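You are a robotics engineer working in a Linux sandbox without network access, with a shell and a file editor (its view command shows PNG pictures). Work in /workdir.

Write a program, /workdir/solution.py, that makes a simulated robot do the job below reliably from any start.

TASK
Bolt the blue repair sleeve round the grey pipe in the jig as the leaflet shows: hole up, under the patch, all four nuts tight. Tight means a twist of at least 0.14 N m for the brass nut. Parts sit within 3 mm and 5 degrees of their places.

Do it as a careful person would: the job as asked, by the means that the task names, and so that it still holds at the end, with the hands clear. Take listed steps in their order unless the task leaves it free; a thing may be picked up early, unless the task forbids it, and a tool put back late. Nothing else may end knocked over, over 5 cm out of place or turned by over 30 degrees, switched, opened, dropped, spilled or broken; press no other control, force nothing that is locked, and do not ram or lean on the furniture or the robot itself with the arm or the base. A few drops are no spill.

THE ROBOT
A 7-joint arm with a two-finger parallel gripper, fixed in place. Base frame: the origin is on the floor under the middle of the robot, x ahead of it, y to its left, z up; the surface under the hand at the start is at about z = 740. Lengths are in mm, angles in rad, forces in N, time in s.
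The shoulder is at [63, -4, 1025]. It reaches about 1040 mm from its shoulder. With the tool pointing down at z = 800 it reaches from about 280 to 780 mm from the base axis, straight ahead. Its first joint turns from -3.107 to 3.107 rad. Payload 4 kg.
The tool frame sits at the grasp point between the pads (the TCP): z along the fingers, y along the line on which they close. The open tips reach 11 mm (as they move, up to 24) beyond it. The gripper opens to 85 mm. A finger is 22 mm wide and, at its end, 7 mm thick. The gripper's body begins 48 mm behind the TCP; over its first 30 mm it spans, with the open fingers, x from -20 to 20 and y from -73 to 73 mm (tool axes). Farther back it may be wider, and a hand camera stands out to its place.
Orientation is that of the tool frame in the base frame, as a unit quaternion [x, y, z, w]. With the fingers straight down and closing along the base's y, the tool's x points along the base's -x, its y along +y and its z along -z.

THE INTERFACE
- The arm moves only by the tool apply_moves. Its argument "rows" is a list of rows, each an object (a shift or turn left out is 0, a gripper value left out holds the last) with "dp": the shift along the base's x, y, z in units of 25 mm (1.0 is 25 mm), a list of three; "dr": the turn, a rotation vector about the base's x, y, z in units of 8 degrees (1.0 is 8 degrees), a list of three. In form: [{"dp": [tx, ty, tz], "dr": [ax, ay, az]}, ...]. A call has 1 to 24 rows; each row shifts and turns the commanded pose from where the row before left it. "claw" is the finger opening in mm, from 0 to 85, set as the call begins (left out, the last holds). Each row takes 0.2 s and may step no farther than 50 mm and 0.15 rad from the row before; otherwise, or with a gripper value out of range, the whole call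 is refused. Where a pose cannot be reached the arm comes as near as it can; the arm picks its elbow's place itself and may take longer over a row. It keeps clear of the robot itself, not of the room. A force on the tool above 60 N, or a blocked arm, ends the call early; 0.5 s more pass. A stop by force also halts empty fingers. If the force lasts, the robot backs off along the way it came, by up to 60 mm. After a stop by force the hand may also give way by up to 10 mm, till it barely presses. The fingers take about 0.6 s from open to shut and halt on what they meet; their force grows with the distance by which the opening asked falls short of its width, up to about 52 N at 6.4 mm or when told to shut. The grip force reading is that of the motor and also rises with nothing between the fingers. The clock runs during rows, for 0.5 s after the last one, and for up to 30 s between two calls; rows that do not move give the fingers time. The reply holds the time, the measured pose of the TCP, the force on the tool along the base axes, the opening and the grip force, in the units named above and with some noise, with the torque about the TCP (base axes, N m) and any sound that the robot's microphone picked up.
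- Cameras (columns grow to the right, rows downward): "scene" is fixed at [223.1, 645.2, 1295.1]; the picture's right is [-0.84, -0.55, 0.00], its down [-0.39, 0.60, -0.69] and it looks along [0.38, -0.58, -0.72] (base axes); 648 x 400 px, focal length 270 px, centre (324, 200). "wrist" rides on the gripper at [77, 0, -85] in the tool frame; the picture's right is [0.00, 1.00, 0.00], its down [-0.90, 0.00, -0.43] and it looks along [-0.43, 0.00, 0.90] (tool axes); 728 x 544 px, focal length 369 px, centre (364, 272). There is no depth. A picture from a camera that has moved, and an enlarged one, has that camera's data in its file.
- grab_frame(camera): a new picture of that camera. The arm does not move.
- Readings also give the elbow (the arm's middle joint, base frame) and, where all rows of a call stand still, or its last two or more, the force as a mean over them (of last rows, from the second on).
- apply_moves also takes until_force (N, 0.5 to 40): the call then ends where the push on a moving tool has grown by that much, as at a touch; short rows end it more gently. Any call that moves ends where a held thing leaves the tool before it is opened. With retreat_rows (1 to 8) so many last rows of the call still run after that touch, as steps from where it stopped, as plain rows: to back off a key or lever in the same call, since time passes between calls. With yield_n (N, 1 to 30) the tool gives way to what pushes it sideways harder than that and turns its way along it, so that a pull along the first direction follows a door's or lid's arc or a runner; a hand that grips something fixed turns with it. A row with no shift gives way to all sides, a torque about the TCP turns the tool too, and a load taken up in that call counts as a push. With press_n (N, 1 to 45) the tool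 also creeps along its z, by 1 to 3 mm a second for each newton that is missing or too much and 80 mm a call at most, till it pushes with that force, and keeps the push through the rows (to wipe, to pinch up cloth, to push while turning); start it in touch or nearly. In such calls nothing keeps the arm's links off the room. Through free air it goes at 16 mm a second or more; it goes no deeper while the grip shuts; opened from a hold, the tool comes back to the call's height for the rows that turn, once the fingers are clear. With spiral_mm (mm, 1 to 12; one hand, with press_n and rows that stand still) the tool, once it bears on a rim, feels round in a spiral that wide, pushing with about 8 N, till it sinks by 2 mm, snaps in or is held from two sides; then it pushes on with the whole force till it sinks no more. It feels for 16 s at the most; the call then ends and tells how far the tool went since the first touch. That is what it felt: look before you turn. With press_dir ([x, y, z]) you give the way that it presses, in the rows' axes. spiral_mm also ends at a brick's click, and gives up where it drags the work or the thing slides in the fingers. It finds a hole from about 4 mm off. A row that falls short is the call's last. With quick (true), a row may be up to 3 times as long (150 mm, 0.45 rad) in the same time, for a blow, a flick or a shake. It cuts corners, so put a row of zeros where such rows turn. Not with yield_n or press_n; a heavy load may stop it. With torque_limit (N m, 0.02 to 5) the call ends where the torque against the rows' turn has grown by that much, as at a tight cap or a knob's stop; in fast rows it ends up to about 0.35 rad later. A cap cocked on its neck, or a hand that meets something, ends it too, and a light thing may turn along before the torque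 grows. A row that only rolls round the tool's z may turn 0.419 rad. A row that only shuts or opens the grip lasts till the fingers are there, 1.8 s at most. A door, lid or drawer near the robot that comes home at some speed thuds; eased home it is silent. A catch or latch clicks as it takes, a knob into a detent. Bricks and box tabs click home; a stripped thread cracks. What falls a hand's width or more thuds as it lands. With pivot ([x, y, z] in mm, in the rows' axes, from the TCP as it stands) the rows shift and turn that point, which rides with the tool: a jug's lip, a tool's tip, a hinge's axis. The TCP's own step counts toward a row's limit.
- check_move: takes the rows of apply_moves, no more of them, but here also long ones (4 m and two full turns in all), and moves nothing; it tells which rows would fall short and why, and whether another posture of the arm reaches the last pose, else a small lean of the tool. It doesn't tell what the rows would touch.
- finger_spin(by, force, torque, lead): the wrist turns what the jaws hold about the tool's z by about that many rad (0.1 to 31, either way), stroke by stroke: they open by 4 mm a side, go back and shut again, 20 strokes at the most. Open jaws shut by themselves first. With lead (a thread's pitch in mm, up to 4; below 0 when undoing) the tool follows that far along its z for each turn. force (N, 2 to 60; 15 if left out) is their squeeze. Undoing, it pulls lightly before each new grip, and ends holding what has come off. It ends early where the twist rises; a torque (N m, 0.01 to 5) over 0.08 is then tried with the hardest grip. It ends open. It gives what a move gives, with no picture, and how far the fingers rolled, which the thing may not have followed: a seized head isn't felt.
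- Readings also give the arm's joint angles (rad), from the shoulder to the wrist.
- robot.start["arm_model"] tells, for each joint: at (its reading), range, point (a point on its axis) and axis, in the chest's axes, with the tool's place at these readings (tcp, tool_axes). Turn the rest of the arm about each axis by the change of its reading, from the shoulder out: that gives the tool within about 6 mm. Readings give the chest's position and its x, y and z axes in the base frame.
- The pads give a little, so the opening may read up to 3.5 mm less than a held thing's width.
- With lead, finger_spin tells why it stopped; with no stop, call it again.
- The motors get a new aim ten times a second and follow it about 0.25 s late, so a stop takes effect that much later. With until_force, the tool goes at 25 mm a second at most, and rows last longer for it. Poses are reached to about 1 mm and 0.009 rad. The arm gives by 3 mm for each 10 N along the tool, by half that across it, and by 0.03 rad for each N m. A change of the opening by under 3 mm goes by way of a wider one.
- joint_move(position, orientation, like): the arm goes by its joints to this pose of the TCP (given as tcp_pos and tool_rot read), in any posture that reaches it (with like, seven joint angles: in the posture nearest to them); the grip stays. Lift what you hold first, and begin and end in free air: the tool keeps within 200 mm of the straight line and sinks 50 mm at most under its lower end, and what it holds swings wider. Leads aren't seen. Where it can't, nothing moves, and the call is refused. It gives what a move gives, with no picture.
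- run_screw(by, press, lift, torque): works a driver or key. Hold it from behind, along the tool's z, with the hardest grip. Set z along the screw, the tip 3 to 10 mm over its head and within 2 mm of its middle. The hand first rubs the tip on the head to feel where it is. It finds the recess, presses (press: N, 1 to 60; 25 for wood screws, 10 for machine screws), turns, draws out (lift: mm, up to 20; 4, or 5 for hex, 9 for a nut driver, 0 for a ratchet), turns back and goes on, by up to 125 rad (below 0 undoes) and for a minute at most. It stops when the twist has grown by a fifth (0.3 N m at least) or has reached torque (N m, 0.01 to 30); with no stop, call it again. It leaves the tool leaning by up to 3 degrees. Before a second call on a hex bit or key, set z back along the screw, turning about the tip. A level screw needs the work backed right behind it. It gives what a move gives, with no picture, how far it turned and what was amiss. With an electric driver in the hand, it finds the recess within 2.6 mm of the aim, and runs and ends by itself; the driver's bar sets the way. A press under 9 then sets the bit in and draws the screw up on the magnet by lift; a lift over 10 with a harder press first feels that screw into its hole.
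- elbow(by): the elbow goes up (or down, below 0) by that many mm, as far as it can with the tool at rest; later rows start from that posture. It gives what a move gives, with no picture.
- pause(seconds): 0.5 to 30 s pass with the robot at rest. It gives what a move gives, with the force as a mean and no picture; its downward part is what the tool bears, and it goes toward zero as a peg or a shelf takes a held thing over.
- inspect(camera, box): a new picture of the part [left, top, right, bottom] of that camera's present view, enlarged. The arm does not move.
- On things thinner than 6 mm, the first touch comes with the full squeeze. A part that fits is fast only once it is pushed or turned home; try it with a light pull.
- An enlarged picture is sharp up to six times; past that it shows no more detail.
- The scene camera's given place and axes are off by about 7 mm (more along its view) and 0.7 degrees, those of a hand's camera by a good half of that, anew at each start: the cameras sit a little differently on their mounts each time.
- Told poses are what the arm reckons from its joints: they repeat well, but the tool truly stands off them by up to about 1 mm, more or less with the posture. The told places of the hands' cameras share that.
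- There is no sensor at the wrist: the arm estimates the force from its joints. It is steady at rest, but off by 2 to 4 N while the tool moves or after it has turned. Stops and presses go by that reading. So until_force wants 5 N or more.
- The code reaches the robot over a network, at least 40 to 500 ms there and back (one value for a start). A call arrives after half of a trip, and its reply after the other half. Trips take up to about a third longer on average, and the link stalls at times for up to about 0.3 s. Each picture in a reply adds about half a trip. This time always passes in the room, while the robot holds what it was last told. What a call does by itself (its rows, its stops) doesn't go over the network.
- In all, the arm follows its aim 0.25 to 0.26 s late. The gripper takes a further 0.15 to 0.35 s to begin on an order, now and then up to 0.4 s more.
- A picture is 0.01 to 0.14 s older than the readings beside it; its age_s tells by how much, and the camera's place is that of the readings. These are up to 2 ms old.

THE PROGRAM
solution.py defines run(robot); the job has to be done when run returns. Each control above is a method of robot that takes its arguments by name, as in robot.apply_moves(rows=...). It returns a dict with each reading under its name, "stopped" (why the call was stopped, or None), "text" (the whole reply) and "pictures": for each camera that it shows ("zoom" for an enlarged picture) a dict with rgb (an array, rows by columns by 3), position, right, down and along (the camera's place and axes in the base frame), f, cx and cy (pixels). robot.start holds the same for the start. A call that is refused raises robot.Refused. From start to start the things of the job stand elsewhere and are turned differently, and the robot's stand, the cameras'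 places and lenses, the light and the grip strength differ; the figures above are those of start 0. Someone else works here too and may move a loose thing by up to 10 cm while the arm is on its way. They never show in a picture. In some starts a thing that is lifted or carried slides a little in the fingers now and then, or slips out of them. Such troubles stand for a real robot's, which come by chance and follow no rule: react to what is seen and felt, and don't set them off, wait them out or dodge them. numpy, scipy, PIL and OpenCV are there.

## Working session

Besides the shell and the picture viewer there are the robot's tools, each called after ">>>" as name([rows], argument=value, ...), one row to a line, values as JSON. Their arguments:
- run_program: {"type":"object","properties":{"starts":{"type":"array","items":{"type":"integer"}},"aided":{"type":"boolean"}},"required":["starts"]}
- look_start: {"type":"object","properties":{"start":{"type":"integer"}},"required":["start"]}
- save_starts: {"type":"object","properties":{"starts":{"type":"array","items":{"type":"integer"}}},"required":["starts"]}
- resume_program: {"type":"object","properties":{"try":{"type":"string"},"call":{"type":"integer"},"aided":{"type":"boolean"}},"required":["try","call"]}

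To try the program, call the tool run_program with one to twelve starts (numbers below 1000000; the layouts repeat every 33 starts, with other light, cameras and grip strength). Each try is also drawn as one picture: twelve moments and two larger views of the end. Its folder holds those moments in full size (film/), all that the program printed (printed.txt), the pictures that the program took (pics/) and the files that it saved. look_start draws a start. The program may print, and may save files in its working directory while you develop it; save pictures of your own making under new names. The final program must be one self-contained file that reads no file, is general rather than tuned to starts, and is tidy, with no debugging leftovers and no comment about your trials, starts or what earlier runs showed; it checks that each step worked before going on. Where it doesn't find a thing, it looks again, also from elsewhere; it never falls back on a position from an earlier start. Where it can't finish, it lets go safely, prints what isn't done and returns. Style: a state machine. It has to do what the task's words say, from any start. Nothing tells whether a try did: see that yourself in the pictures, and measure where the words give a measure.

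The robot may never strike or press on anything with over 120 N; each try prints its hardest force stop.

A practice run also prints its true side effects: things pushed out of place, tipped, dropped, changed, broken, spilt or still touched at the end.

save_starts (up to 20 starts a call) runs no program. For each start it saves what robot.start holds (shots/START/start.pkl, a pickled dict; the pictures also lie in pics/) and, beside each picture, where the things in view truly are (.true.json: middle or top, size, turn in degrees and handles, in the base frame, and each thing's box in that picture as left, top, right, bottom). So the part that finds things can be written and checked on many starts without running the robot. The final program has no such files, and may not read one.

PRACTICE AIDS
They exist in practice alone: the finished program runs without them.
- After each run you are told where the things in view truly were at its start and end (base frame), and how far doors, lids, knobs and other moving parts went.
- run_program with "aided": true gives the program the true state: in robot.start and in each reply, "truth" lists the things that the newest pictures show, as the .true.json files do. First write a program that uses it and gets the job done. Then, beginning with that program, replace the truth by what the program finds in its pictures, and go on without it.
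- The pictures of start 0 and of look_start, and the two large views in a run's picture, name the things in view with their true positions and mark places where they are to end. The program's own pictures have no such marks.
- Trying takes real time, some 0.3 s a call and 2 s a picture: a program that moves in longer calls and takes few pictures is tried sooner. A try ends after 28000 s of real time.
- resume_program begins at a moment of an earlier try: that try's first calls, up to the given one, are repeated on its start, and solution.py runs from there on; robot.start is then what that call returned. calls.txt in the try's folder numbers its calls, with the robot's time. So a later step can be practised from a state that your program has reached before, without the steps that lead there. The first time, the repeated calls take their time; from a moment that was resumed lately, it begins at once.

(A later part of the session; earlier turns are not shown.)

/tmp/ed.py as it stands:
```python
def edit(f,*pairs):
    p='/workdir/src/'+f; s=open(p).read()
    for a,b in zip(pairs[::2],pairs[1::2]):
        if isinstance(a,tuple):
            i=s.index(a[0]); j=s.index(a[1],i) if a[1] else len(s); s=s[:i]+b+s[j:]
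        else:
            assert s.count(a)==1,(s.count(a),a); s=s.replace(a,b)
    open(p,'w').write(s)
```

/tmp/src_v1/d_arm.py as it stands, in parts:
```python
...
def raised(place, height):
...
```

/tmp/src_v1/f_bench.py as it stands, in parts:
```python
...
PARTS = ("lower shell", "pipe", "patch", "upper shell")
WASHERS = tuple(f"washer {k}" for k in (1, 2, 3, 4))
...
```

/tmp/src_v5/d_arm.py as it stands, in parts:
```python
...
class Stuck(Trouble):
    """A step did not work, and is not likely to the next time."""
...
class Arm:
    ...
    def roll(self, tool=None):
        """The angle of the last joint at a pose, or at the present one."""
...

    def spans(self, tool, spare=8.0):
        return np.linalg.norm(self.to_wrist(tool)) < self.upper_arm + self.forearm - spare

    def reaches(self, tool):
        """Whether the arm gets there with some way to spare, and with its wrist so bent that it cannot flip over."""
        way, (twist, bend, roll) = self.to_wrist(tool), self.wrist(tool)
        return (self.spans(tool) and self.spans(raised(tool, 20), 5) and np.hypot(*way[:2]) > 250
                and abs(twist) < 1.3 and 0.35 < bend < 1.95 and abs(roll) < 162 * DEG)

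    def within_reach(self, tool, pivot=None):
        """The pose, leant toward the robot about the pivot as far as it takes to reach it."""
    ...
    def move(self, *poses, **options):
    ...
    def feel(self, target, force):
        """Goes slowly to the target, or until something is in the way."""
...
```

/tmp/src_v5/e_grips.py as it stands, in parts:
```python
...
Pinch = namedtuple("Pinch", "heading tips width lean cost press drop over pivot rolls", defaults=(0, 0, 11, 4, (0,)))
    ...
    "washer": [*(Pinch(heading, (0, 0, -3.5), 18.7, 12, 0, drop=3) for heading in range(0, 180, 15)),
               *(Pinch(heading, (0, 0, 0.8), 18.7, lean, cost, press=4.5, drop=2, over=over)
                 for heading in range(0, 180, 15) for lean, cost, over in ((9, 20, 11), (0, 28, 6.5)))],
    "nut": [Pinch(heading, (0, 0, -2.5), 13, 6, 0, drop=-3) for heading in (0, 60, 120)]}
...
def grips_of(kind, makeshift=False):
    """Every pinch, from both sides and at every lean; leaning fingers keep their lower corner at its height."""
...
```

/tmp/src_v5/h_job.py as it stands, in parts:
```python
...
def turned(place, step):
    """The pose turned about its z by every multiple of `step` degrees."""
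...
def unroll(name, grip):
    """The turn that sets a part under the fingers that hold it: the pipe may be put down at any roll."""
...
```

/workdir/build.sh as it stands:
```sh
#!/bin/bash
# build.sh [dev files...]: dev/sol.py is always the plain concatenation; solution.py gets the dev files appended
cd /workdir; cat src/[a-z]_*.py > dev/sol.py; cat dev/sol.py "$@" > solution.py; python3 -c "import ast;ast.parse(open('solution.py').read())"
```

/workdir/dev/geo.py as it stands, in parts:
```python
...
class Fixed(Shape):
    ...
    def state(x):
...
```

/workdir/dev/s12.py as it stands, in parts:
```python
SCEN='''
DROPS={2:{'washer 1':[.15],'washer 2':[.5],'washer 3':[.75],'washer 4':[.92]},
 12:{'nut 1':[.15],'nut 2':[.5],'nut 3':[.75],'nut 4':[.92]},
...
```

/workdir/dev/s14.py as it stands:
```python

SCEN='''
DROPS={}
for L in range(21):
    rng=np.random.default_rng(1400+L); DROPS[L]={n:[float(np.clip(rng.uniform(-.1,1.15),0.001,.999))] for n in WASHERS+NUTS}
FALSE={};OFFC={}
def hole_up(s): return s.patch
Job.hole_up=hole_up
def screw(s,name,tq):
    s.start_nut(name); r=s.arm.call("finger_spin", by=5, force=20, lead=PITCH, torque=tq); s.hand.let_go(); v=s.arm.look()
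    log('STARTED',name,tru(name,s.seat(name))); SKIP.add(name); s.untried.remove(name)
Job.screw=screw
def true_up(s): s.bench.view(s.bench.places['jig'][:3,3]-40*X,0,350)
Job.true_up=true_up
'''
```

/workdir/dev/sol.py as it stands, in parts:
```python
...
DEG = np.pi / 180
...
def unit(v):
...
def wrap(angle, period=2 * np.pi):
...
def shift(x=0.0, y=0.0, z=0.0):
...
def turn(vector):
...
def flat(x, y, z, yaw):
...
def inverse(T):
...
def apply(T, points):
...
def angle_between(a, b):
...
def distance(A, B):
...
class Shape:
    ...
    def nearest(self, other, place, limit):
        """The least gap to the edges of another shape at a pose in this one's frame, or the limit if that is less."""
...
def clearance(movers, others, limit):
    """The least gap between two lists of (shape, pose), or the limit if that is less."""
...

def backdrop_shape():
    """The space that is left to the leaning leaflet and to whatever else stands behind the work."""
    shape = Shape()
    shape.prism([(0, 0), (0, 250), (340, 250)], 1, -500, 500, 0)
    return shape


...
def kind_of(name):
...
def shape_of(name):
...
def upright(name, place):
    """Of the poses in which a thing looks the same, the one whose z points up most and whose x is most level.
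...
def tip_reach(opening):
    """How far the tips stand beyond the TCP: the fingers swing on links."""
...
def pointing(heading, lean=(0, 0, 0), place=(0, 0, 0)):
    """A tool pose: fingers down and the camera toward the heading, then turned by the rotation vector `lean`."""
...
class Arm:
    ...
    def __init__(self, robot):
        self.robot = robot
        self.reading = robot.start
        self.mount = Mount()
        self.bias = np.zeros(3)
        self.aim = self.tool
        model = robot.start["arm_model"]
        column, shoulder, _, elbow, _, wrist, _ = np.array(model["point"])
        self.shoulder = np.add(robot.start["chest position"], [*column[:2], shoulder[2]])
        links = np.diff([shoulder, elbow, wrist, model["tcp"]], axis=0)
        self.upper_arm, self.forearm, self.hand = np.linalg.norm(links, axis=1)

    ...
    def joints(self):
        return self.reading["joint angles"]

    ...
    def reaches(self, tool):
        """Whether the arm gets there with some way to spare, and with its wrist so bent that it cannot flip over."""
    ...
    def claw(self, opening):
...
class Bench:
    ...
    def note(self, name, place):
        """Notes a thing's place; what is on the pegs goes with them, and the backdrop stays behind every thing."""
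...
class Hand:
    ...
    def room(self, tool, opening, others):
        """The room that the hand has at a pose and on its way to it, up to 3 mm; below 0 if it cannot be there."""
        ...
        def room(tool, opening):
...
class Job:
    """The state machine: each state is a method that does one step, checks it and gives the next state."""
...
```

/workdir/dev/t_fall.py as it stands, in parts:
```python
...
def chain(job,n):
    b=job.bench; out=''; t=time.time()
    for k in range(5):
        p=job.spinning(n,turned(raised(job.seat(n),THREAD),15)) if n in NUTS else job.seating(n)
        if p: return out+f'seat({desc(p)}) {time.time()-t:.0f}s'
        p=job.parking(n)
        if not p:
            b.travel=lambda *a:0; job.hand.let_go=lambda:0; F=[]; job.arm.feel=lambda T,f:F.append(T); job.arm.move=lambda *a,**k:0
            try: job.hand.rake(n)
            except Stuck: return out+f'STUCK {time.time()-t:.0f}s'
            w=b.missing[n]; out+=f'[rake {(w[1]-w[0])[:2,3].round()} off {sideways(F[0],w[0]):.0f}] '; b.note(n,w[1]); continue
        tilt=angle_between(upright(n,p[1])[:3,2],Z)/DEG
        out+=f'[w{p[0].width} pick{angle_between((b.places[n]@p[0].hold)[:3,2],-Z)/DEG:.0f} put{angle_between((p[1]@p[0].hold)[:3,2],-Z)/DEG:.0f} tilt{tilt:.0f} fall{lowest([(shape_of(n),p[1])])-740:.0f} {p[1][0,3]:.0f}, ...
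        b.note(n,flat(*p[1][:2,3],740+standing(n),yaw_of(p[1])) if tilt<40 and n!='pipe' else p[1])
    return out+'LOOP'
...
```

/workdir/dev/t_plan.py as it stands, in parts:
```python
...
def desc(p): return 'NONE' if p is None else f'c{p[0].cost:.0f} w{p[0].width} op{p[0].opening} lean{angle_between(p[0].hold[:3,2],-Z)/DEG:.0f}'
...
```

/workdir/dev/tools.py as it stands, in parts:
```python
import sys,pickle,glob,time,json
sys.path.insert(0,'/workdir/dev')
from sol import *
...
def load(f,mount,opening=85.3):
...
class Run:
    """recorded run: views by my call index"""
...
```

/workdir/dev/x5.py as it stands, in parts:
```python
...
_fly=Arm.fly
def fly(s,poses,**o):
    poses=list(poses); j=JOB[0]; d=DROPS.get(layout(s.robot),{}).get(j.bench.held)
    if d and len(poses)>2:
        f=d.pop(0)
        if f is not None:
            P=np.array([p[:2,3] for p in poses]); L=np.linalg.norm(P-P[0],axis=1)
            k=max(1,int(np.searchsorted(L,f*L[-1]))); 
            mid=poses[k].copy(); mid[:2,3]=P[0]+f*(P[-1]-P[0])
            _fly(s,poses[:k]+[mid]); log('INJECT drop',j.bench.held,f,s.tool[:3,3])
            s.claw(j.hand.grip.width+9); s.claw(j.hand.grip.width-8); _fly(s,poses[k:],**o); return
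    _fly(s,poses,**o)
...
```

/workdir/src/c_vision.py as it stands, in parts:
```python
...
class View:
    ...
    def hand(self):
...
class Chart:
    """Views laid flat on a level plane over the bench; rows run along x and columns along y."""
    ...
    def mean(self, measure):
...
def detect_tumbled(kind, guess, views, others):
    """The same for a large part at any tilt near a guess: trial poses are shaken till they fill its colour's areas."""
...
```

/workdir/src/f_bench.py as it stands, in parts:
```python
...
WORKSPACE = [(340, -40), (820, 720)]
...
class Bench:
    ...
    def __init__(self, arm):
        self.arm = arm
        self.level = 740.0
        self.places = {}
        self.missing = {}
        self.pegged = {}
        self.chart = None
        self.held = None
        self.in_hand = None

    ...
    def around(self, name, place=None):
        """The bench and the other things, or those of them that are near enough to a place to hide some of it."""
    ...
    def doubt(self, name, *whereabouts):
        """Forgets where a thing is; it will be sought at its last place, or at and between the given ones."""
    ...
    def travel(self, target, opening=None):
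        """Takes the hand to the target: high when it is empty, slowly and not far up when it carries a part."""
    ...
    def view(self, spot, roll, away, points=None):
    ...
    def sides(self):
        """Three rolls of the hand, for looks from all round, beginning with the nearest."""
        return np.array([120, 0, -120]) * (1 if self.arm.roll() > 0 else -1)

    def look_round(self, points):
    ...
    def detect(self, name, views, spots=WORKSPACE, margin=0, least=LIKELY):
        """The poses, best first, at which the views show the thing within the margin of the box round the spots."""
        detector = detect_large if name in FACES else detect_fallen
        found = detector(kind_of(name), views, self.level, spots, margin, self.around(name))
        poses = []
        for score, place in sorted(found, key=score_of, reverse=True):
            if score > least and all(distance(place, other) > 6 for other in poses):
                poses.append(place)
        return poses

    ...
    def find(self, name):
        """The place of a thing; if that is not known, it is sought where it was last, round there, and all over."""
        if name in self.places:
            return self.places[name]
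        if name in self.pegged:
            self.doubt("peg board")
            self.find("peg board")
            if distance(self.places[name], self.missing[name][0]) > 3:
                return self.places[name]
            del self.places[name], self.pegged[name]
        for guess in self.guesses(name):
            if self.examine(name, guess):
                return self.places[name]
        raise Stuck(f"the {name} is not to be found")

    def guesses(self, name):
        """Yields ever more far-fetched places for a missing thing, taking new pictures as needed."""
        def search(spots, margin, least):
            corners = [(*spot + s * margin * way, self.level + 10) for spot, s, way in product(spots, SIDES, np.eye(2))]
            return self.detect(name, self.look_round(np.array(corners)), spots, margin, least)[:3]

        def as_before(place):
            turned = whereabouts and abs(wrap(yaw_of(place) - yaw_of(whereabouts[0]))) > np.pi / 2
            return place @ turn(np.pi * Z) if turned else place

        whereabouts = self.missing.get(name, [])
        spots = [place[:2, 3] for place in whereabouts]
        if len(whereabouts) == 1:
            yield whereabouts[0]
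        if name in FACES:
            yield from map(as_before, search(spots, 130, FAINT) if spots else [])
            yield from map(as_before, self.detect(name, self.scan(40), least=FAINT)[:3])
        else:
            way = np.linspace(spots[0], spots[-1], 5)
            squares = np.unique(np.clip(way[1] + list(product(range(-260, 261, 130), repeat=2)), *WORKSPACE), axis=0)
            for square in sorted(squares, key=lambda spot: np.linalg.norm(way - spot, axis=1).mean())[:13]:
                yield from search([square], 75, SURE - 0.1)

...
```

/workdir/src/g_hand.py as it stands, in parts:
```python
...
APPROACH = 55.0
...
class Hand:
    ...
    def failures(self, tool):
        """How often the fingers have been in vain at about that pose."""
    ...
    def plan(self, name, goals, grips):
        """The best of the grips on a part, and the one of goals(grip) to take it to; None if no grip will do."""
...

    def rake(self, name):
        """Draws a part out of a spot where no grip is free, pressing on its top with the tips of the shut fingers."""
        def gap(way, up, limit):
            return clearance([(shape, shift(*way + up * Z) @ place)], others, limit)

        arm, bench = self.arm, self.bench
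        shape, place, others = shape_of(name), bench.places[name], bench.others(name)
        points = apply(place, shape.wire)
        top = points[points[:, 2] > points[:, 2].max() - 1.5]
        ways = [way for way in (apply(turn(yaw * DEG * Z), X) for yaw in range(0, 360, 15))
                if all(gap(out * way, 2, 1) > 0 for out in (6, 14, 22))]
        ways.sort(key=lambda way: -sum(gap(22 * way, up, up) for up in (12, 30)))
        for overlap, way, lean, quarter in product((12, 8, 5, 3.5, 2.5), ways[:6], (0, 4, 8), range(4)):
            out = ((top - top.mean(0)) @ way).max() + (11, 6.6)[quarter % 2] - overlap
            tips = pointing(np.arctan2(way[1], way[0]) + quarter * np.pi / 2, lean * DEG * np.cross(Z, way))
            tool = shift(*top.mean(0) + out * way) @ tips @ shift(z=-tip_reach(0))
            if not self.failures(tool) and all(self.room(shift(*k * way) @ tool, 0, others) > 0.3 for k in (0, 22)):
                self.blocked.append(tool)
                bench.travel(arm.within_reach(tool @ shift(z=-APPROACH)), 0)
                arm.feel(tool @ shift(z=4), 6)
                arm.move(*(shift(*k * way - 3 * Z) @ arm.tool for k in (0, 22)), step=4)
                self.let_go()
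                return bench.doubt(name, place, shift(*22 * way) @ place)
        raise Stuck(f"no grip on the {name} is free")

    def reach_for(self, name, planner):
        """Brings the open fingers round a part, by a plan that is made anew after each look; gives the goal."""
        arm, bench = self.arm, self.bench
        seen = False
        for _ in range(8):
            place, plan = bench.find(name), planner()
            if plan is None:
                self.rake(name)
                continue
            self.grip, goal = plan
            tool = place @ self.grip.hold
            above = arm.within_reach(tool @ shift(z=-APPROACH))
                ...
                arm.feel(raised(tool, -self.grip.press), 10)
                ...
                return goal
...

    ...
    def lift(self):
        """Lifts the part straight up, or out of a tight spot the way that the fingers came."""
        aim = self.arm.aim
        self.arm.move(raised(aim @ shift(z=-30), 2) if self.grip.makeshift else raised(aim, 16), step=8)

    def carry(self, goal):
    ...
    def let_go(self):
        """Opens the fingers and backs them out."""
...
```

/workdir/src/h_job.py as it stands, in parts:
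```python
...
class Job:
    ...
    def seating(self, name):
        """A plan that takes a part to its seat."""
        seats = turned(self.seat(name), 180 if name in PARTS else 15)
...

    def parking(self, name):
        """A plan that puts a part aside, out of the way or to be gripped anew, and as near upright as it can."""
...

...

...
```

```bash
cd /workdir/dev; export OMP_NUM_THREADS=1 OPENBLAS_NUM_THREADS=1
cat > replay.py <<'E'
from tools import *
class R: Refused=KeyError
def replay(d,n):
    """job in the state of the last snapshot before call n"""
    r=Run(d); rb=R(); rb.start=pickle.load(open('/workdir/shots/0/start.pkl','rb')); rb.start.update({k:v for k,v in r.start.items() if k in('arm_model','chest position')}); job=Job(rb); b=job.bench
    tag,k,bs,ar,job.untried=[x for x in r.state['notes'] if x[1]<=n][-1]
    b.__dict__.update(bs); job.arm.aim=ar['aim']; job.arm.mount=r.mount
    job.arm.reading=[c[2] for c in r.calls[:k] if 'joint angles' in c[2]][-1]
    for ns,name,T,sc in r.state['fits']:
        if k<ns[-1]<=n and sc>.42 and name!='stud': b.note(name,T)
    b.chart=Chart.__new__(Chart); b.chart.__dict__=pickle.load(open(r.d+'/chart.pkl','rb'))
    return r,job,b
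E
cat > /tmp/m.py <<'E'
import sys; sys.path.insert(0,'/workdir/dev')
from replay import *
r,job,b=replay('014_start172',538); n='washer 4'; P=b.places[n]; print(inverse(b.places['jig'])@P[:,3], b.places['backdrop'][:3,3])
for off in [(0,0),(6,0),(10,0),(0,8),(8,8)]:
  for lean in (0,4,8):
    out=[]
    for h in range(0,360,30):
        tool=shift(*P[:3,3]+[*off,1.5])@pointing(h*DEG,lean*DEG*unit(np.cross(P[:3,3]-job.arm.shoulder,Z)))@shift(z=-tip_reach(0))
        out.append('R' if not job.arm.reaches(tool) else ''.join(k[:2] for k,p in b.places.items() if k!=n and job.hand.room(tool,0,[(shape_of(k),p)])<.3) or '.')
    print(off,lean,*out)
E
python3 /tmp/m.py
```

```text
Traceback (most recent call last):
  File "/tmp/m.py", line 3, in <module>
    r,job,b=replay('014_start172',538); n='washer 4'; P=b.places[n]; print(inverse(b.places['jig'])@P[:,3], b.places['backdrop'][:3,3])
                                                        ~~~~~~~~^^^
KeyError: 'washer 4'
```

```bash
cd /workdir/dev; export OMP_NUM_THREADS=1 OPENBLAS_NUM_THREADS=1
sed -i "s/if x\[1\]<=n\]\[-1\]/if x[1]<n][-1]/" replay.py; python3 /tmp/m.py
```

```text
[ 52.01 -20.63  11.38   1.  ] [774.21 378.92 739.57]
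(0, 0) 0 R R R R R R R R R R R R
(0, 0) 4 R R R R R R R R R R R R
(0, 0) 8 louppi louppi uppi uppi uppi uppi louppi R uppi uppi uppi uppi
(6, 0) 0 R R R R R R R R R R R R
(6, 0) 4 R R R R R R R R R R R R
(6, 0) 8 louppi louppi uppi uppi uppi uppi louppi R uppi uppi uppi uppi
(10, 0) 0 R R R R R R R R R R R R
(10, 0) 4 R R R R R R R R R R R R
(10, 0) 8 lo lo uppi up uppi up lo R uppi up uppi up
(0, 8) 0 R R R R R R R R R R R R
(0, 8) 4 R R R R R R R R R R R R
(0, 8) 8 louppi pi pi pi uppi uppi louppi R pi pi uppi uppi
(8, 8) 0 R R R R R R R R R R R R
(8, 8) 4 R R R R R R R R R R R R
(8, 8) 8 lo lopi pi pi uppi uppi lo R pi pi uppi uppi
```

```bash
cd /workdir/dev; export OMP_NUM_THREADS=1 OPENBLAS_NUM_THREADS=1
cat > /tmp/e1.py <<'E'
import sys; sys.path.insert(0,'/workdir/dev')
from ed import edit
edit('d_arm.py','def spans(self, tool, spare=8.0):','def spans(self, tool, spare=9.0):','return (self.spans(tool) and','return (self.spans(tool, 8) and')
edit('e_grips.py','''               *(Pinch(heading, (0, 0, 0.8), 18.7, lean, cost, press=4.5, drop=2, over=over)
                 for heading in range(0, 180, 15) for lean, cost, over in ((9, 20, 11), (0, 28, 6.5)))],''',
'''               *(Pinch(heading, (0, 0, 0.8), 18.7, 0, 42 - 2 * over, press=4.5, drop=2, over=over)
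                 for heading in range(0, 180, 15) for over in (11, 6.5))],''')
edit('g_hand.py',('    def rake(self','    def reach_for'),'''    def rake(self, name):
        """Draws a part out of a tight spot, pressing on its top with the shut fingers; tells whether they got at it."""
        def gap(way, up, limit):
            return clearance([(shape, shift(*way + up * Z) @ place)], others, limit)

        arm, bench, random = self.arm, self.bench, np.random.default_rng(len(self.blocked))
        shape, place, others = shape_of(name), bench.places[name], bench.others(name)
        points = apply(place, shape.wire)
        top = points[points[:, 2] > points[:, 2].max() - 1.5]
        ways = [way for way in (apply(turn(yaw * DEG * Z), 22 * X) for yaw in range(0, 360, 15))
                if all(gap(share * way, 2, 1) > 0 for share in (0.3, 0.6, 1))]
        ways.sort(key=lambda way: way @ unit(place[:3, 3] - arm.shoulder) / 4 - gap(way, 12, 12) - gap(way, 30, 30))
        for daring in np.linspace(0, 3, 1500 if ways else 0).clip(0, 1):
            way = ways[int(len(ways) * daring * random.random() ** 3)]
            spot = top.mean(0) + daring * (random.choice(top) - top.mean(0))
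            x, y, *lean = daring * random.uniform(-1, 1, 5) * [8.5, 4, 0.12, 0.12, 0]
            tool = pointing(random.uniform(-np.pi, np.pi), lean, spot) @ shift(x, y, -tip_reach(0))
            tool = arm.within_reach(tool, spot)
            if not self.failures(tool) and all(self.room(shift(*k * way) @ tool, 0, others) > 0.3 for k in (0, 1)):
                self.blocked.append(tool)
                bench.travel(arm.within_reach(tool @ shift(z=-APPROACH)), 0)
                arm.feel(tool @ shift(z=4), 6)
                arm.move(*(shift(*k * way - 3 * Z) @ arm.tool for k in (0, 1)), step=4)
                self.let_go()
                bench.doubt(name, shift(*way) @ place, place)
                return True
        return False

''','''            if plan is None:
                self.rake(name)
                continue
''','''            misses = sum(distance(place, tool) < 40 for tool in self.blocked)
            if (plan is None or plan[0].makeshift and misses % 3 == 2) and self.rake(name):
                continue
            if plan is None:
                raise Stuck(f"no grip on the {name} is free")
''','''        aim = self.arm.aim
        self.arm.move(raised(aim @ shift(z=-30), 2) if self.grip.makeshift else raised(aim, 16), step=8)
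''','''        back = self.arm.within_reach(raised(self.arm.aim @ shift(z=-30), 2))
        self.arm.move(back if self.grip.makeshift else raised(self.arm.aim, 16), step=8)
''','''        self.let_go()
        if upright(name, goal)[2, 2] > 0.99:
''','''        self.let_go()
        goal = upright(name, goal)
        if goal[2, 2] > 0.99:
''')
edit('h_job.py',('        """A plan that takes a part to its seat."""','    def parking'),'''        """A plan that takes a part to its seat; a washer may go on tilted, where the arm reaches no farther."""
        def goals(grip):
            for seat in turned(self.seat(name), 180 if name in PARTS else 15):
                if name in WASHERS and grip.press:
                    seat = self.arm.within_reach(seat @ grip.hold, seat[:3, 3]) @ inverse(grip.hold)
                yield seat @ unroll(name, grip)

        return self.hand.plan(name, goals, grips_of(kind_of(name)))

''')
edit('f_bench.py','''        if len(whereabouts) == 1:
            yield whereabouts[0]
''','''        yield from whereabouts[:1]
''','''        """Three rolls of the hand, for looks from all round, beginning with the nearest."""
        return np.array([120, 0, -120]) * (1 if self.arm.roll() > 0 else -1)
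''','''        """Three rolls of the hand for looks from all round, the nearest first; others after each vain search."""
        return np.array([120, 0, -120]) * (1 if self.arm.roll() > 0 else -1) + wrap(35 * self.vain_searches, 105)
''','''        self.pegged = {}
        self.chart''','''        self.pegged = {}
        self.vain_searches = 0
        self.chart''','''        raise Stuck(f"the {name} is not to be found")''','''        self.vain_searches += 1
        raise Stuck(f"the {name} is not to be found")''',
'''            if score > least and all(distance(place, other) > 6 for other in poses):
''','''            beyond = np.abs(place[:2, 3] - np.clip(place[:2, 3], *WORKSPACE)).max()
            if score > least and beyond < 60 and all(distance(place, other) > 6 for other in poses):
''')
E
python3 /tmp/e1.py; ../build.sh
python3 - <<'E'
s=open('t_fall.py').read()
s=s.replace("""            try: job.hand.rake(n)
            except Stuck: return out+f'STUCK {time.time()-t:.0f}s'
            w=b.missing[n];""","""            if not job.hand.rake(n): return out+f'STUCK {time.time()-t:.0f}s'
            w=b.missing[n][::-1];""").replace("seat({desc(p)})","seat({desc(p)} t{angle_between(p[1][:3,2],Z)/DEG:.0f})")
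open('t_fall.py','w').write(s)
E
cat > /tmp/m.py <<'E'
import sys; sys.path.insert(0,'/workdir/dev')
from replay import *
from t_fall import chain
r,job,b=replay('014_start172',538); n='washer 4'; print(chain(job,n))
r,job,b=replay('014_start185',1120); n='washer 2'; b.note(n,flat(731,282,751.2,0)); print(chain(job,n))
r,job,b=replay('014_start176',126); n='patch'
for ns,name,T,sc in r.state['fits']:
    if ns[-1]==126: b.note(n,max(detect_tumbled(name,T,[r.view(k) for k in ns],b.around(n,T)),key=score_of)[1])
print(chain(job,n))
E
timeout 500 python3 /tmp/m.py
```

```text
STUCK 14s
[rake [19. 11.] off 10] [w18.7 pick6 put6 tilt0 fall-1 512,139] seat(c20 w18.7 op26.7 lean0 t0) 15s
[w32.5 pick44 put25 tilt90 fall-0 445,294] [w32.5 pick55 put35 tilt0 fall9 454,291] seat(c0 w56 op64 lean0 t0) 2s
```

```bash
cd /workdir/dev; export OMP_NUM_THREADS=1 OPENBLAS_NUM_THREADS=1
cat > /tmp/e1.py <<'E'
import sys; sys.path.insert(0,'/workdir/dev')
from ed import edit
edit('g_hand.py','''            tool = arm.within_reach(tool, spot)
''','''            tool = arm.within_reach(shift(*-way) @ arm.within_reach(shift(*way) @ tool, spot + way), spot)
''')
E
python3 /tmp/e1.py; ../build.sh; timeout 500 python3 /tmp/m.py &
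timeout 550 python3 t_fall.py S 7 | cut -c1-220; wait
```

```text
[rake [21.  6.] off 13] [w18.7 pick12 put12 tilt0 fall-0 478,164] seat(c20 w18.7 op26.7 lean0 t4) 14s
[rake [ 6. 21.] off 5] [w18.7 pick6 put6 tilt0 fall-1 512,139] seat(c20 w18.7 op26.7 lean0 t0) 14s
[w32.5 pick44 put25 tilt90 fall-0 445,294] [w32.5 pick55 put35 tilt0 fall9 454,291] seat(c0 w56 op64 lean0 t0) 2s
7 washer 1 0 flange 752 STUCK 19s
7 washer 1 0 bypipe 752 [rake [-19.  11.] off 7] seat(c20 w18.7 op26.7 lean0 t0) 17s
7 washer 1 0 underpipe 752 [rake [-22.   0.] off 15] seat(c36 w18.7 op23.2 lean0 t0) 15s
7 washer 1 0 pegs 756 [w18.7 pick0 put0 tilt0 fall0 479,177] seat(c20 w18.7 op26.7 lean0 t0) 2s
7 washer 1 0 bosses 794 seat(c7 w18.7 op23.2 lean0 t0) 0s
7 washer 1 0 edge 747 seat(c20 w18.7 op26.7 lean0 t0) 0s
7 washer 1 0 top 791 seat(c20 w18.7 op26.7 lean0 t0) 1s
7 nut 1 0 flange 755 [rake [-21.  -6.] off 17] seat(c95 w13 op17.5 lean6 t0) 35s
7 nut 1 0 bypipe 755 [rake [-19.  11.] off 7] seat(c0 w13 op21 lean0 t0) 33s
7 nut 1 0 underpipe 755 [rake [-22.   0.] off 14] [w13 pick9 put9 tilt0 fall0 479,185] seat(c0 w13 op21 lean0 t0) 32s
7 nut 1 0 pegs 759 [w13 pick0 put0 tilt0 fall0 479,185] seat(c0 w13 op21 lean0 t0) 2s
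7 nut 1 0 bosses 786 [w15 pick0 put0 tilt0 fall0 479,185] seat(c0 w13 op21 lean0 t0) 3s
7 nut 1 0 edge 745 [w15 pick0 put0 tilt0 fall0 479,185] seat(c0 w13 op21 lean0 t0) 1s
7 nut 1 0 top 796 seat(c0 w13 op21 lean0 t0) 0s
7 nut 1 90 flange 757 STUCK 10s
7 nut 1 90 bypipe 757 [rake [-19.  11.] off 2] [w15 pick35 put55 tilt0 fall2 479,185] seat(c0 w13 op21 lean0 t0) 16s
7 nut 1 90 underpipe 757 STUCK 10s
7 nut 1 90 pegs 761 [w15 pick16 put44 tilt30 fall7 479,185] seat(c0 w13 op21 lean0 t0) 4s
7 nut 1 90 bosses 788 [rake [-22.   0.] off 0] [w15 pick35 put55 tilt0 fall10 479,185] seat(c0 w13 op21 lean0 t0) 19s
7 nut 1 90 edge 747 [w15 pick35 put55 tilt0 fall2 479,185] seat(c0 w13 op21 lean0 t0) 2s
7 nut 1 90 top 797 [w10 pick15 put4 tilt90 fall0 479,185] [w15 pick35 put55 tilt0 fall2 479,185] seat(c0 w13 op21 lean0 t0) 26s
```

```bash
cd /workdir; sed 's/1400+L/1500+L/; s/for n in WASHERS+NUTS}/for n in PARTS}/' dev/s14.py > dev/s15.py
python3 - <<'E'
s=open('/workdir/dev/x5.py').read()
s=s.replace("s.claw(j.hand.grip.width+9); s.claw(j.hand.grip.width-8); _fly(s,poses[k:],**o); return","_fly(s,poses[k:],claw=min(j.hand.grip.width+6,85.)); s.claw(j.hand.grip.width-8); return")
open('/workdir/dev/x5.py','w').write(s)
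E
./build.sh dev/hooks.py dev/layouts.py dev/s15.py dev/x5.py dev/hooks2.py; cp -r src /tmp/src_v6
```

```text
(no output)
```

>>> run_program(starts=[198,200,201,203,205,206,208,211,216,218], aided=true)

```text
start 198: the program ran to its end; ended at 837 s after 268 calls; force stops 0; side effects: none; picture: runs/015_start198/film.png
truly, at the start (base frame, mm): studded lower shell middle [441.0, 131.0, 766.0], turned 142.0 degrees; holed grey pipe middle [416.0, 508.0, 753.0], turned 15.0 degrees; rubber patch middle [408.0, 389.0, 748.0], turned 34.0 degrees; arched upper shell middle [585.0, 101.0, 750.0], turned -78.0 degrees; tee socket wrench middle [715.0, 88.0, 808.0], turned -81.0 degrees; wrench block middle [715.0, 88.0, 760.0], turned -81.0 degrees
truly, at the end (base frame, mm): studded lower shell middle [509.0, 199.0, 779.0], turned 141.0 degrees; holed grey pipe middle [416.0, 508.0, 753.0], turned 15.0 degrees; rubber patch middle [408.0, 389.0, 748.0], turned 34.0 degrees; arched upper shell middle [585.0, 101.0, 750.0], turned -78.0 degrees; tee socket wrench middle [715.0, 88.0, 808.0], turned -81.0 degrees; wrench block middle [715.0, 88.0, 760.0], turned -81.0 degrees; peg board middle [504.0, 312.0, 755.0], turned -82.0 degrees; sleeve leaflet middle [897.0, 312.0, 873.0], turned -91.0 degrees
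lower_shell: the lower shell has left the fingers
clear_jig: the lower shell is not to be found
clear_jig: the lower shell is not to be found
clear_jig: the lower shell is not to be found
Not done: fitting the lower shell, fitting the pipe, fitting the patch, fitting the upper shell, fitting the washer 1, fitting the washer 2, fitting the washer 3, fitting the washer 4, fitting the nut 1, fitting the nut 2, fitting the nut 3, fitting the nut 4, tightening the nut 1, tightening the nut 2, tightening the nut 3, tightening the nut 4

start 200: the program ran to its end; ended at 915 s after 401 calls; force stops 0; side effects: none; picture: runs/015_start200/film.png
truly, at the start (base frame, mm): studded lower shell middle [522.0, 57.0, 766.0], turned -116.0 degrees; holed grey pipe middle [495.0, 439.0, 757.0], turned -114.0 degrees; rubber patch middle [422.0, 370.0, 748.0], turned -111.0 degrees; arched upper shell middle [650.0, 59.0, 750.0], turned -88.0 degrees; thick washer middle [553.0, 269.0, 767.0], turned -106.0 degrees; thick washer middle [542.0, 230.0, 767.0], turned -106.0 degrees; thick washer middle [531.0, 192.0, 767.0], turned -106.0 degrees; brass nut middle [514.0, 280.0, 771.0], turned -106.0 degrees; brass nut middle [503.0, 241.0, 771.0], turned -106.0 degrees; brass nut middle [493.0, 202.0, 771.0], turned -106.0 degrees; peg board middle [517.0, 216.0, 755.0], turned -106.0 degrees; purple drip tube middle [487.0, 513.0, 744.0]; purple plug middle [587.0, 491.0, 747.0], turned -89.0 degrees; orange drip tube middle [512.0, 606.0, 744.0]; pipe rest middle [636.0, 431.0, 752.0], turned 1.0 degrees
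truly, at the end (base frame, mm): studded lower shell middle [655.0, 231.0, 776.0], turned -90.0 degrees; holed grey pipe middle [655.0, 231.0, 772.0], turned -90.0 degrees; arched upper shell middle [656.0, 231.0, 782.0], turned -90.0 degrees; thick washer middle [685.0, 247.0, 793.0], turned -112.0 degrees; thick washer middle [625.0, 213.0, 793.0], turned -108.0 degrees; thick washer middle [686.0, 214.0, 793.0], turned -119.0 degrees; thick washer middle [625.0, 248.0, 793.0], turned -112.0 degrees; brass nut middle [685.0, 248.0, 806.0], turned -46.0 degrees; brass nut middle [625.0, 213.0, 806.0], turned -47.0 degrees; brass nut middle [686.0, 214.0, 806.0], turned -30.0 degrees; brass nut middle [624.0, 247.0, 806.0], turned -30.0 degrees; peg board middle [517.0, 217.0, 755.0], turned -106.0 degrees; tee socket wrench middle [742.0, 21.0, 808.0], turned -94.0 degrees; pipe rest middle [636.0, 431.0, 752.0], turned 1.0 degrees; sleeve leaflet middle [922.0, 254.0, 873.0], turned -93.0 degrees; wrench block middle [742.0, 21.0, 760.0], turned -94.0 degrees
lower_shell: the lower shell has left the fingers
pipe: the pipe has left the fingers
patch: the patch has left the fingers
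upper_shell: the upper shell has left the fingers

start 201: the program ran to its end; ended at 952 s after 430 calls; force stops 0; side effects: none; picture: runs/015_start201/film.png
truly, at the start (base frame, mm): studded lower shell middle [599.0, 126.0, 766.0], turned 160.0 degrees; holed grey pipe middle [577.0, 280.0, 753.0], turned 103.0 degrees; rubber patch middle [805.0, 343.0, 748.0], turned -145.0 degrees; arched upper shell middle [700.0, 98.0, 750.0], turned -170.0 degrees; tee socket wrench middle [824.0, 77.0, 808.0], turned -74.0 degrees
truly, at the end (base frame, mm): studded lower shell middle [704.0, 280.0, 776.0], turned 90.0 degrees; holed grey pipe middle [704.0, 279.0, 772.0], turned -90.0 degrees; arched upper shell middle [705.0, 280.0, 782.0], turned -91.0 degrees; thick washer middle [735.0, 297.0, 793.0], turned -105.0 degrees; thick washer middle [674.0, 263.0, 793.0], turned -103.0 degrees; thick washer middle [735.0, 263.0, 793.0], turned -105.0 degrees; thick washer middle [674.0, 297.0, 793.0], turned -74.0 degrees; brass nut middle [735.0, 297.0, 806.0], turned -31.0 degrees; brass nut middle [674.0, 263.0, 806.0], turned -32.0 degrees; brass nut middle [735.0, 263.0, 806.0], turned -62.0 degrees; brass nut middle [674.0, 297.0, 806.0], turned -16.0 degrees; tee socket wrench middle [824.0, 77.0, 808.0], turned -74.0 degrees; peg board middle [498.0, 297.0, 755.0], turned -90.0 degrees; pipe rest middle [710.0, 480.0, 752.0], turned 0.0 degrees; wrench block middle [824.0, 77.0, 760.0], turned -74.0 degrees; sleeve leaflet middle [977.0, 368.0, 873.0], turned -95.0 degrees
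lower_shell: the lower shell has left the fingers
pipe: the pipe has left the fingers
patch: the patch has left the fingers
upper_shell: the upper shell has left the fingers

start 203: the program ran to its end; ended at 526 s after 196 calls; force stops 0; side effects: none; picture: runs/015_start203/film.png
truly, at the start (base frame, mm): studded lower shell middle [597.0, 62.0, 766.0], turned -50.0 degrees; holed grey pipe middle [495.0, 455.0, 753.0], turned 105.0 degrees; rubber patch middle [477.0, 398.0, 748.0], turned 97.0 degrees; arched upper shell middle [792.0, 283.0, 750.0], turned 11.0 degrees; thick washer middle [557.0, 286.0, 767.0], turned -94.0 degrees; thick washer middle [554.0, 246.0, 767.0], turned -94.0 degrees; thick washer middle [551.0, 206.0, 767.0], turned -94.0 degrees; thick washer middle [548.0, 167.0, 767.0], turned -94.0 degrees; brass nut middle [517.0, 289.0, 771.0], turned -94.0 degrees; brass nut middle [514.0, 249.0, 771.0], turned -94.0 degrees; brass nut middle [511.0, 209.0, 771.0], turned -94.0 degrees; brass nut middle [508.0, 169.0, 771.0], turned -94.0 degrees; peg board middle [532.0, 228.0, 755.0], turned -94.0 degrees; purple drip tube middle [562.0, 514.0, 744.0]
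truly, at the end (base frame, mm): studded lower shell middle [705.0, 230.0, 776.0], turned -89.0 degrees; holed grey pipe middle [705.0, 230.0, 772.0], turned 90.0 degrees; rubber patch middle [712.0, 243.0, 785.0], turned 97.0 degrees; arched upper shell middle [792.0, 283.0, 750.0], turned 11.0 degrees; thick washer middle [557.0, 286.0, 767.0], turned -94.0 degrees; thick washer middle [554.0, 246.0, 767.0], turned -94.0 degrees; thick washer middle [551.0, 206.0, 767.0], turned -94.0 degrees; thick washer middle [548.0, 167.0, 767.0], turned -94.0 degrees; brass nut middle [517.0, 289.0, 771.0], turned -94.0 degrees; brass nut middle [514.0, 249.0, 771.0], turned -94.0 degrees; brass nut middle [511.0, 209.0, 771.0], turned -94.0 degrees; tee socket wrench middle [735.0, 49.0, 808.0], turned -103.0 degrees; pipe rest middle [711.0, 431.0, 752.0], turned 0.0 degrees; peg board middle [532.0, 228.0, 755.0], turned -94.0 degrees; wrench block middle [735.0, 49.0, 760.0], turned -103.0 degrees; sleeve leaflet middle [975.0, 227.0, 873.0], turned -95.0 degrees
lower_shell: the lower shell has left the fingers
pipe: the pipe has left the fingers
patch: the patch has left the fingers
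clear_jig: no grip on the patch is free
clear_jig: no grip on the patch is free
clear_jig: no grip on the patch is free
Not done: fitting the patch, fitting the upper shell, fitting the washer 1, fitting the washer 2, fitting the washer 3, fitting the washer 4, fitting the nut 1, fitting the nut 2, fitting the nut 3, fitting the nut 4, tightening the nut 1, tightening the nut 2, tightening the nut 3, tightening the nut 4

start 205: the program ran to its end; ended at 984 s after 365 calls; force stops 0; side effects: none; picture: runs/015_start205/film.png
truly, at the start (base frame, mm): studded lower shell middle [564.0, 184.0, 766.0], turned 1.0 degrees; holed grey pipe middle [523.0, 589.0, 768.0], turned -144.0 degrees; rubber patch middle [485.0, 555.0, 748.0], turned -90.0 degrees; arched upper shell middle [651.0, 157.0, 750.0], turned 164.0 degrees
truly, at the end (base frame, mm): studded lower shell middle [655.0, 380.0, 776.0], turned 90.0 degrees; holed grey pipe middle [655.0, 379.0, 772.0], turned -90.0 degrees; rubber patch middle [622.0, 419.0, 773.0], turned -80.0 degrees; arched upper shell middle [651.0, 157.0, 750.0], turned 164.0 degrees; thick washer middle [515.0, 440.0, 767.0], turned -90.0 degrees; thick washer middle [515.0, 400.0, 767.0], turned -90.0 degrees; thick washer middle [515.0, 360.0, 767.0], turned -90.0 degrees; thick washer middle [515.0, 320.0, 767.0], turned -90.0 degrees; brass nut middle [475.0, 360.0, 771.0], turned -90.0 degrees; brass nut middle [475.0, 320.0, 771.0], turned -90.0 degrees; peg board middle [495.0, 380.0, 755.0], turned -90.0 degrees; pipe rest middle [660.0, 580.0, 752.0], turned 0.0 degrees; tee socket wrench middle [745.0, 185.0, 808.0], turned -90.0 degrees; sleeve leaflet middle [904.0, 380.0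, 873.0], turned -90.0 degrees; purple plug middle [611.0, 640.0, 747.0], turned -90.0 degrees; wrench block middle [745.0, 185.0, 760.0], turned -90.0 degrees
lower_shell: the lower shell has left the fingers
pipe: the pipe has left the fingers
pipe: the fingers met something on their way to the pipe
patch: the patch has left the fingers
clear_jig: no grip on the patch is free
clear_jig: no grip on the patch is free
clear_jig: no grip on the patch is free
Not done: fitting the patch, fitting the upper shell, fitting the washer 1, fitting the washer 2, fitting the washer 3, fitting the washer 4, fitting the nut 1, fitting the nut 2, fitting the nut 3, fitting the nut 4, tightening the nut 1, tightening the nut 2, tightening the nut 3, tightening the nut 4

start 206: the program ran to its end; ended at 941 s after 417 calls; force stops 0; side effects: none; picture: runs/015_start206/film.png
truly, at the start (base frame, mm): studded lower shell middle [383.0, 75.0, 766.0], turned 166.0 degrees; holed grey pipe middle [552.0, 240.0, 770.0], turned -24.0 degrees; rubber patch middle [409.0, 416.0, 748.0], turned -27.0 degrees; arched upper shell middle [517.0, 53.0, 750.0], turned -151.0 degrees; thick washer middle [415.0, 306.0, 767.0], turned -88.0 degrees; thick washer middle [416.0, 266.0, 767.0], turned -88.0 degrees; thick washer middle [418.0, 226.0, 767.0], turned -88.0 degrees; thick washer middle [419.0, 186.0, 767.0], turned -88.0 degrees; brass nut middle [375.0, 305.0, 771.0], turned -88.0 degrees; brass nut middle [378.0, 225.0, 771.0], turned -88.0 degrees; brass nut middle [379.0, 185.0, 771.0], turned -88.0 degrees; purple drip tube middle [412.0, 514.0, 744.0]; peg board middle [397.0, 246.0, 755.0], turned -88.0 degrees; orange drip tube middle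 [412.0, 606.0, 744.0]; purple plug middle [511.0, 490.0, 747.0], turned -90.0 degrees; purple plug middle [511.0, 538.0, 747.0], turned -90.0 degrees
truly, at the end (base frame, mm): studded lower shell middle [555.0, 230.0, 776.0], turned -90.0 degrees; holed grey pipe middle [555.0, 231.0, 772.0], turned -90.0 degrees; arched upper shell middle [556.0, 231.0, 782.0], turned -90.0 degrees; thick washer middle [525.0, 214.0, 793.0], turned -97.0 degrees; thick washer middle [586.0, 248.0, 793.0], turned -93.0 degrees; thick washer middle [525.0, 248.0, 793.0], turned -91.0 degrees; thick washer middle [586.0, 214.0, 793.0], turned -81.0 degrees; brass nut middle [525.0, 213.0, 806.0], turned -31.0 degrees; brass nut middle [586.0, 248.0, 806.0], turned -30.0 degrees; brass nut middle [525.0, 247.0, 806.0], turned -16.0 degrees; brass nut middle [586.0, 214.0, 806.0], turned -16.0 degrees; tee socket wrench middle [630.0, 76.0, 808.0], turned -99.0 degrees; peg board middle [396.0, 247.0, 755.0], turned -88.0 degrees; wrench block middle [630.0, 76.0, 760.0], turned -99.0 degrees; pipe rest middle [559.0, 431.0, 752.0], turned -1.0 degrees; sleeve leaflet middle [832.0, 314.0, 873.0], turned -100.0 degrees
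clear_jig: the pipe has left the fingers
lower_shell: the lower shell has left the fingers
patch: the patch has left the fingers
upper_shell: the upper shell has left the fingers

start 208: the program ran to its end; ended at 522 s after 207 calls; force stops 0; side effects: none; picture: runs/015_start208/film.png
truly, at the start (base frame, mm): studded lower shell middle [429.0, 186.0, 766.0], turned 22.0 degrees; holed grey pipe middle [537.0, 671.0, 756.0], turned -4.0 degrees; rubber patch middle [498.0, 506.0, 748.0], turned -29.0 degrees; arched upper shell middle [545.0, 205.0, 750.0], turned 43.0 degrees; thick washer middle [520.0, 414.0, 767.0], turned -97.0 degrees; thick washer middle [516.0, 374.0, 767.0], turned -97.0 degrees; thick washer middle [511.0, 334.0, 767.0], turned -97.0 degrees; thick washer middle [507.0, 295.0, 767.0], turned -97.0 degrees; brass nut middle [481.0, 418.0, 771.0], turned -97.0 degrees; brass nut middle [476.0, 379.0, 771.0], turned -97.0 degrees; brass nut middle [471.0, 339.0, 771.0], turned -97.0 degrees; brass nut middle [467.0, 299.0, 771.0], turned -97.0 degrees; peg board middle [494.0, 357.0, 755.0], turned -97.0 degrees
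truly, at the end (base frame, mm): studded lower shell middle [605.0, 380.0, 776.0], turned 90.0 degrees; holed grey pipe middle [605.0, 379.0, 772.0], turned -90.0 degrees; rubber patch middle [610.0, 416.0, 792.0], turned -74.0 degrees; arched upper shell middle [545.0, 205.0, 750.0], turned 43.0 degrees; thick washer middle [520.0, 414.0, 767.0], turned -97.0 degrees; thick washer middle [516.0, 374.0, 767.0], turned -97.0 degrees; thick washer middle [511.0, 335.0, 767.0], turned -83.0 degrees; thick washer middle [509.0, 295.0, 769.0], turned -94.0 degrees; brass nut middle [471.0, 339.0, 771.0], turned -97.0 degrees; brass nut middle [467.0, 299.0, 771.0], turned -97.0 degrees; tee socket wrench middle [692.0, 241.0, 808.0], turned -78.0 degrees; peg board middle [494.0, 357.0, 755.0], turned -97.0 degrees; wrench block middle [692.0, 241.0, 760.0], turned -78.0 degrees; pipe rest middle [610.0, 580.0, 752.0], turned 0.0 degrees; sleeve leaflet middle [886.0, 445.0, 873.0], turned -93.0 degrees; purple plug middle [604.0, 634.0, 747.0], turned -100.0 degrees
lower_shell: the lower shell has left the fingers
pipe: the pipe has left the fingers
patch: the patch has left the fingers
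clear_jig: no grip on the patch is free
clear_jig: no grip on the patch is free
clear_jig: no grip on the patch is free
Not done: fitting the patch, fitting the upper shell, fitting the washer 1, fitting the washer 2, fitting the washer 3, fitting the washer 4, fitting the nut 1, fitting the nut 2, fitting the nut 3, fitting the nut 4, tightening the nut 1, tightening the nut 2, tightening the nut 3, tightening the nut 4

start 211: the program ran to its end; ended at 931 s after 448 calls; force stops 0; side effects: none; picture: runs/015_start211/film.png
truly, at the start (base frame, mm): studded lower shell middle [426.0, 104.0, 766.0], turned 49.0 degrees; holed grey pipe middle [592.0, 337.0, 763.0], turned -164.0 degrees; rubber patch middle [437.0, 493.0, 748.0], turned -177.0 degrees; arched upper shell middle [560.0, 97.0, 750.0], turned 55.0 degrees; thick washer middle [435.0, 430.0, 767.0], turned -89.0 degrees; thick washer middle [436.0, 390.0, 767.0], turned -89.0 degrees; thick washer middle [437.0, 350.0, 767.0], turned -89.0 degrees; thick washer middle [438.0, 310.0, 767.0], turned -89.0 degrees; brass nut middle [395.0, 429.0, 771.0], turned -89.0 degrees; brass nut middle [396.0, 389.0, 771.0], turned -89.0 degrees; brass nut middle [397.0, 349.0, 771.0], turned -89.0 degrees; brass nut middle [398.0, 309.0, 771.0], turned -89.0 degrees; tee socket wrench middle [661.0, 71.0, 808.0], turned -95.0 degrees; peg board middle [416.0, 370.0, 755.0], turned -89.0 degrees; wrench block middle [661.0, 71.0, 760.0], turned -95.0 degrees
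truly, at the end (base frame, mm): studded lower shell middle [605.0, 280.0, 776.0], turned 90.0 degrees; holed grey pipe middle [605.0, 280.0, 772.0], turned 90.0 degrees; arched upper shell middle [605.0, 281.0, 782.0], turned 90.0 degrees; thick washer middle [635.0, 297.0, 793.0], turned -117.0 degrees; thick washer middle [575.0, 263.0, 793.0], turned -113.0 degrees; thick washer middle [635.0, 263.0, 793.0], turned -116.0 degrees; thick washer middle [575.0, 298.0, 793.0], turned -115.0 degrees; brass nut middle [636.0, 297.0, 806.0], turned -46.0 degrees; brass nut middle [575.0, 263.0, 806.0], turned -31.0 degrees; brass nut middle [636.0, 263.0, 806.0], turned -31.0 degrees; brass nut middle [575.0, 297.0, 806.0], turned -31.0 degrees; tee socket wrench middle [661.0, 71.0, 808.0], turned -95.0 degrees; peg board middle [416.0, 370.0, 755.0], turned -89.0 degrees; pipe rest middle [610.0, 481.0, 752.0], turned 0.0 degrees; wrench block middle [661.0, 71.0, 760.0], turned -95.0 degrees; sleeve leaflet middle [873.0, 337.0, 873.0], turned -91.0 degrees
clear_jig: the pipe has left the fingers
lower_shell: the lower shell has left the fingers
patch: the patch has left the fingers
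upper_shell: the arm stopped (stopped in row 4: the held thing left the tool; the commanded pose is now the measured one)
upper_shell: the fingers met something on their way to the upper shell

start 216: the program ran to its end; ended at 861 s after 419 calls; force stops 0; side effects: none; picture: runs/015_start216/film.png
truly, at the start (base frame, mm): studded lower shell middle [508.0, 44.0, 766.0], turned 38.0 degrees; holed grey pipe middle [686.0, 299.0, 763.0], turned 19.0 degrees; rubber patch middle [487.0, 356.0, 748.0], turned 180.0 degrees; arched upper shell middle [627.0, 11.0, 750.0], turned -86.0 degrees; thick washer middle [533.0, 282.0, 767.0], turned -108.0 degrees; thick washer middle [520.0, 244.0, 767.0], turned -108.0 degrees; thick washer middle [507.0, 206.0, 767.0], turned -108.0 degrees; thick washer middle [495.0, 168.0, 767.0], turned -108.0 degrees; brass nut middle [495.0, 295.0, 771.0], turned -108.0 degrees; brass nut middle [482.0, 257.0, 771.0], turned -108.0 degrees; brass nut middle [469.0, 219.0, 771.0], turned -108.0 degrees; brass nut middle [457.0, 181.0, 771.0], turned -108.0 degrees
truly, at the end (base frame, mm): studded lower shell middle [655.0, 230.0, 776.0], turned 89.0 degrees; holed grey pipe middle [655.0, 230.0, 772.0], turned 90.0 degrees; arched upper shell middle [655.0, 230.0, 782.0], turned -90.0 degrees; thick washer middle [686.0, 246.0, 793.0], turned -113.0 degrees; thick washer middle [625.0, 213.0, 793.0], turned -115.0 degrees; thick washer middle [685.0, 213.0, 793.0], turned -128.0 degrees; thick washer middle [625.0, 247.0, 793.0], turned -115.0 degrees; brass nut middle [686.0, 247.0, 806.0], turned -46.0 degrees; brass nut middle [624.0, 213.0, 806.0], turned -46.0 degrees; brass nut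 middle [685.0, 213.0, 806.0], turned -47.0 degrees; brass nut middle [625.0, 247.0, 806.0], turned -31.0 degrees; peg board middle [495.0, 232.0, 755.0], turned -108.0 degrees; tee socket wrench middle [752.0, 36.0, 808.0], turned -80.0 degrees; pipe rest middle [674.0, 444.0, 752.0], turned 17.0 degrees; wrench block middle [752.0, 36.0, 760.0], turned -80.0 degrees; purple plug middle [611.0, 490.0, 747.0], turned -90.0 degrees
clear_jig: the pipe has left the fingers
lower_shell: the lower shell has left the fingers
patch: the patch has left the fingers
upper_shell: the upper shell has left the fingers

start 218: the program ran to its end; ended at 1069 s after 439 calls; force stops 0; side effects: none; picture: runs/015_start218/film.png
truly, at the start (base frame, mm): studded lower shell middle [546.0, 36.0, 766.0], turned -92.0 degrees; holed grey pipe middle [710.0, 229.0, 770.0], turned -1.0 degrees; rubber patch middle [626.0, 360.0, 748.0], turned -166.0 degrees; arched upper shell middle [683.0, 51.0, 750.0], turned -61.0 degrees; thick washer middle [552.0, 377.0, 767.0], turned -91.0 degrees; thick washer middle [552.0, 337.0, 767.0], turned -91.0 degrees; thick washer middle [551.0, 297.0, 767.0], turned -91.0 degrees; thick washer middle [551.0, 257.0, 767.0], turned -91.0 degrees; brass nut middle [512.0, 378.0, 771.0], turned -91.0 degrees; brass nut middle [512.0, 338.0, 771.0], turned -91.0 degrees; brass nut middle [511.0, 298.0, 771.0], turned -91.0 degrees; brass nut middle [511.0, 258.0, 771.0], turned -91.0 degrees; tee socket wrench middle [827.0, 16.0, 808.0], turned -93.0 degrees; wrench block middle [827.0, 16.0, 760.0], turned -93.0 degrees
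truly, at the end (base frame, mm): studded lower shell middle [705.0, 230.0, 776.0], turned -90.0 degrees; holed grey pipe middle [705.0, 231.0, 772.0], turned -90.0 degrees; arched upper shell middle [706.0, 230.0, 782.0], turned -90.0 degrees; thick washer middle [735.0, 247.0, 793.0], turned -100.0 degrees; thick washer middle [675.0, 213.0, 793.0], turned -109.0 degrees; thick washer middle [736.0, 214.0, 793.0], turned -93.0 degrees; thick washer middle [675.0, 247.0, 793.0], turned -100.0 degrees; brass nut middle [736.0, 247.0, 806.0], turned -30.0 degrees; brass nut middle [675.0, 213.0, 806.0], turned -31.0 degrees; brass nut middle [736.0, 213.0, 806.0], turned -32.0 degrees; brass nut middle [675.0, 247.0, 806.0], turned -31.0 degrees; peg board middle [531.0, 317.0, 755.0], turned -90.0 degrees; tee socket wrench middle [827.0, 16.0, 808.0], turned -93.0 degrees; pipe rest middle [710.0, 432.0, 752.0], turned 0.0 degrees; sleeve leaflet middle [970.0, 321.0, 873.0], turned -92.0 degrees; wrench block middle [827.0, 16.0, 760.0], turned -93.0 degrees
clear_jig: the pipe has left the fingers
clear_jig: the arm stopped (stopped in row 3: the held thing left the tool; the commanded pose is now the measured one)
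lower_shell: the lower shell has left the fingers
patch: the patch has left the fingers
upper_shell: the upper shell has left the fingers
upper_shell: the upper shell has left the fingers
```

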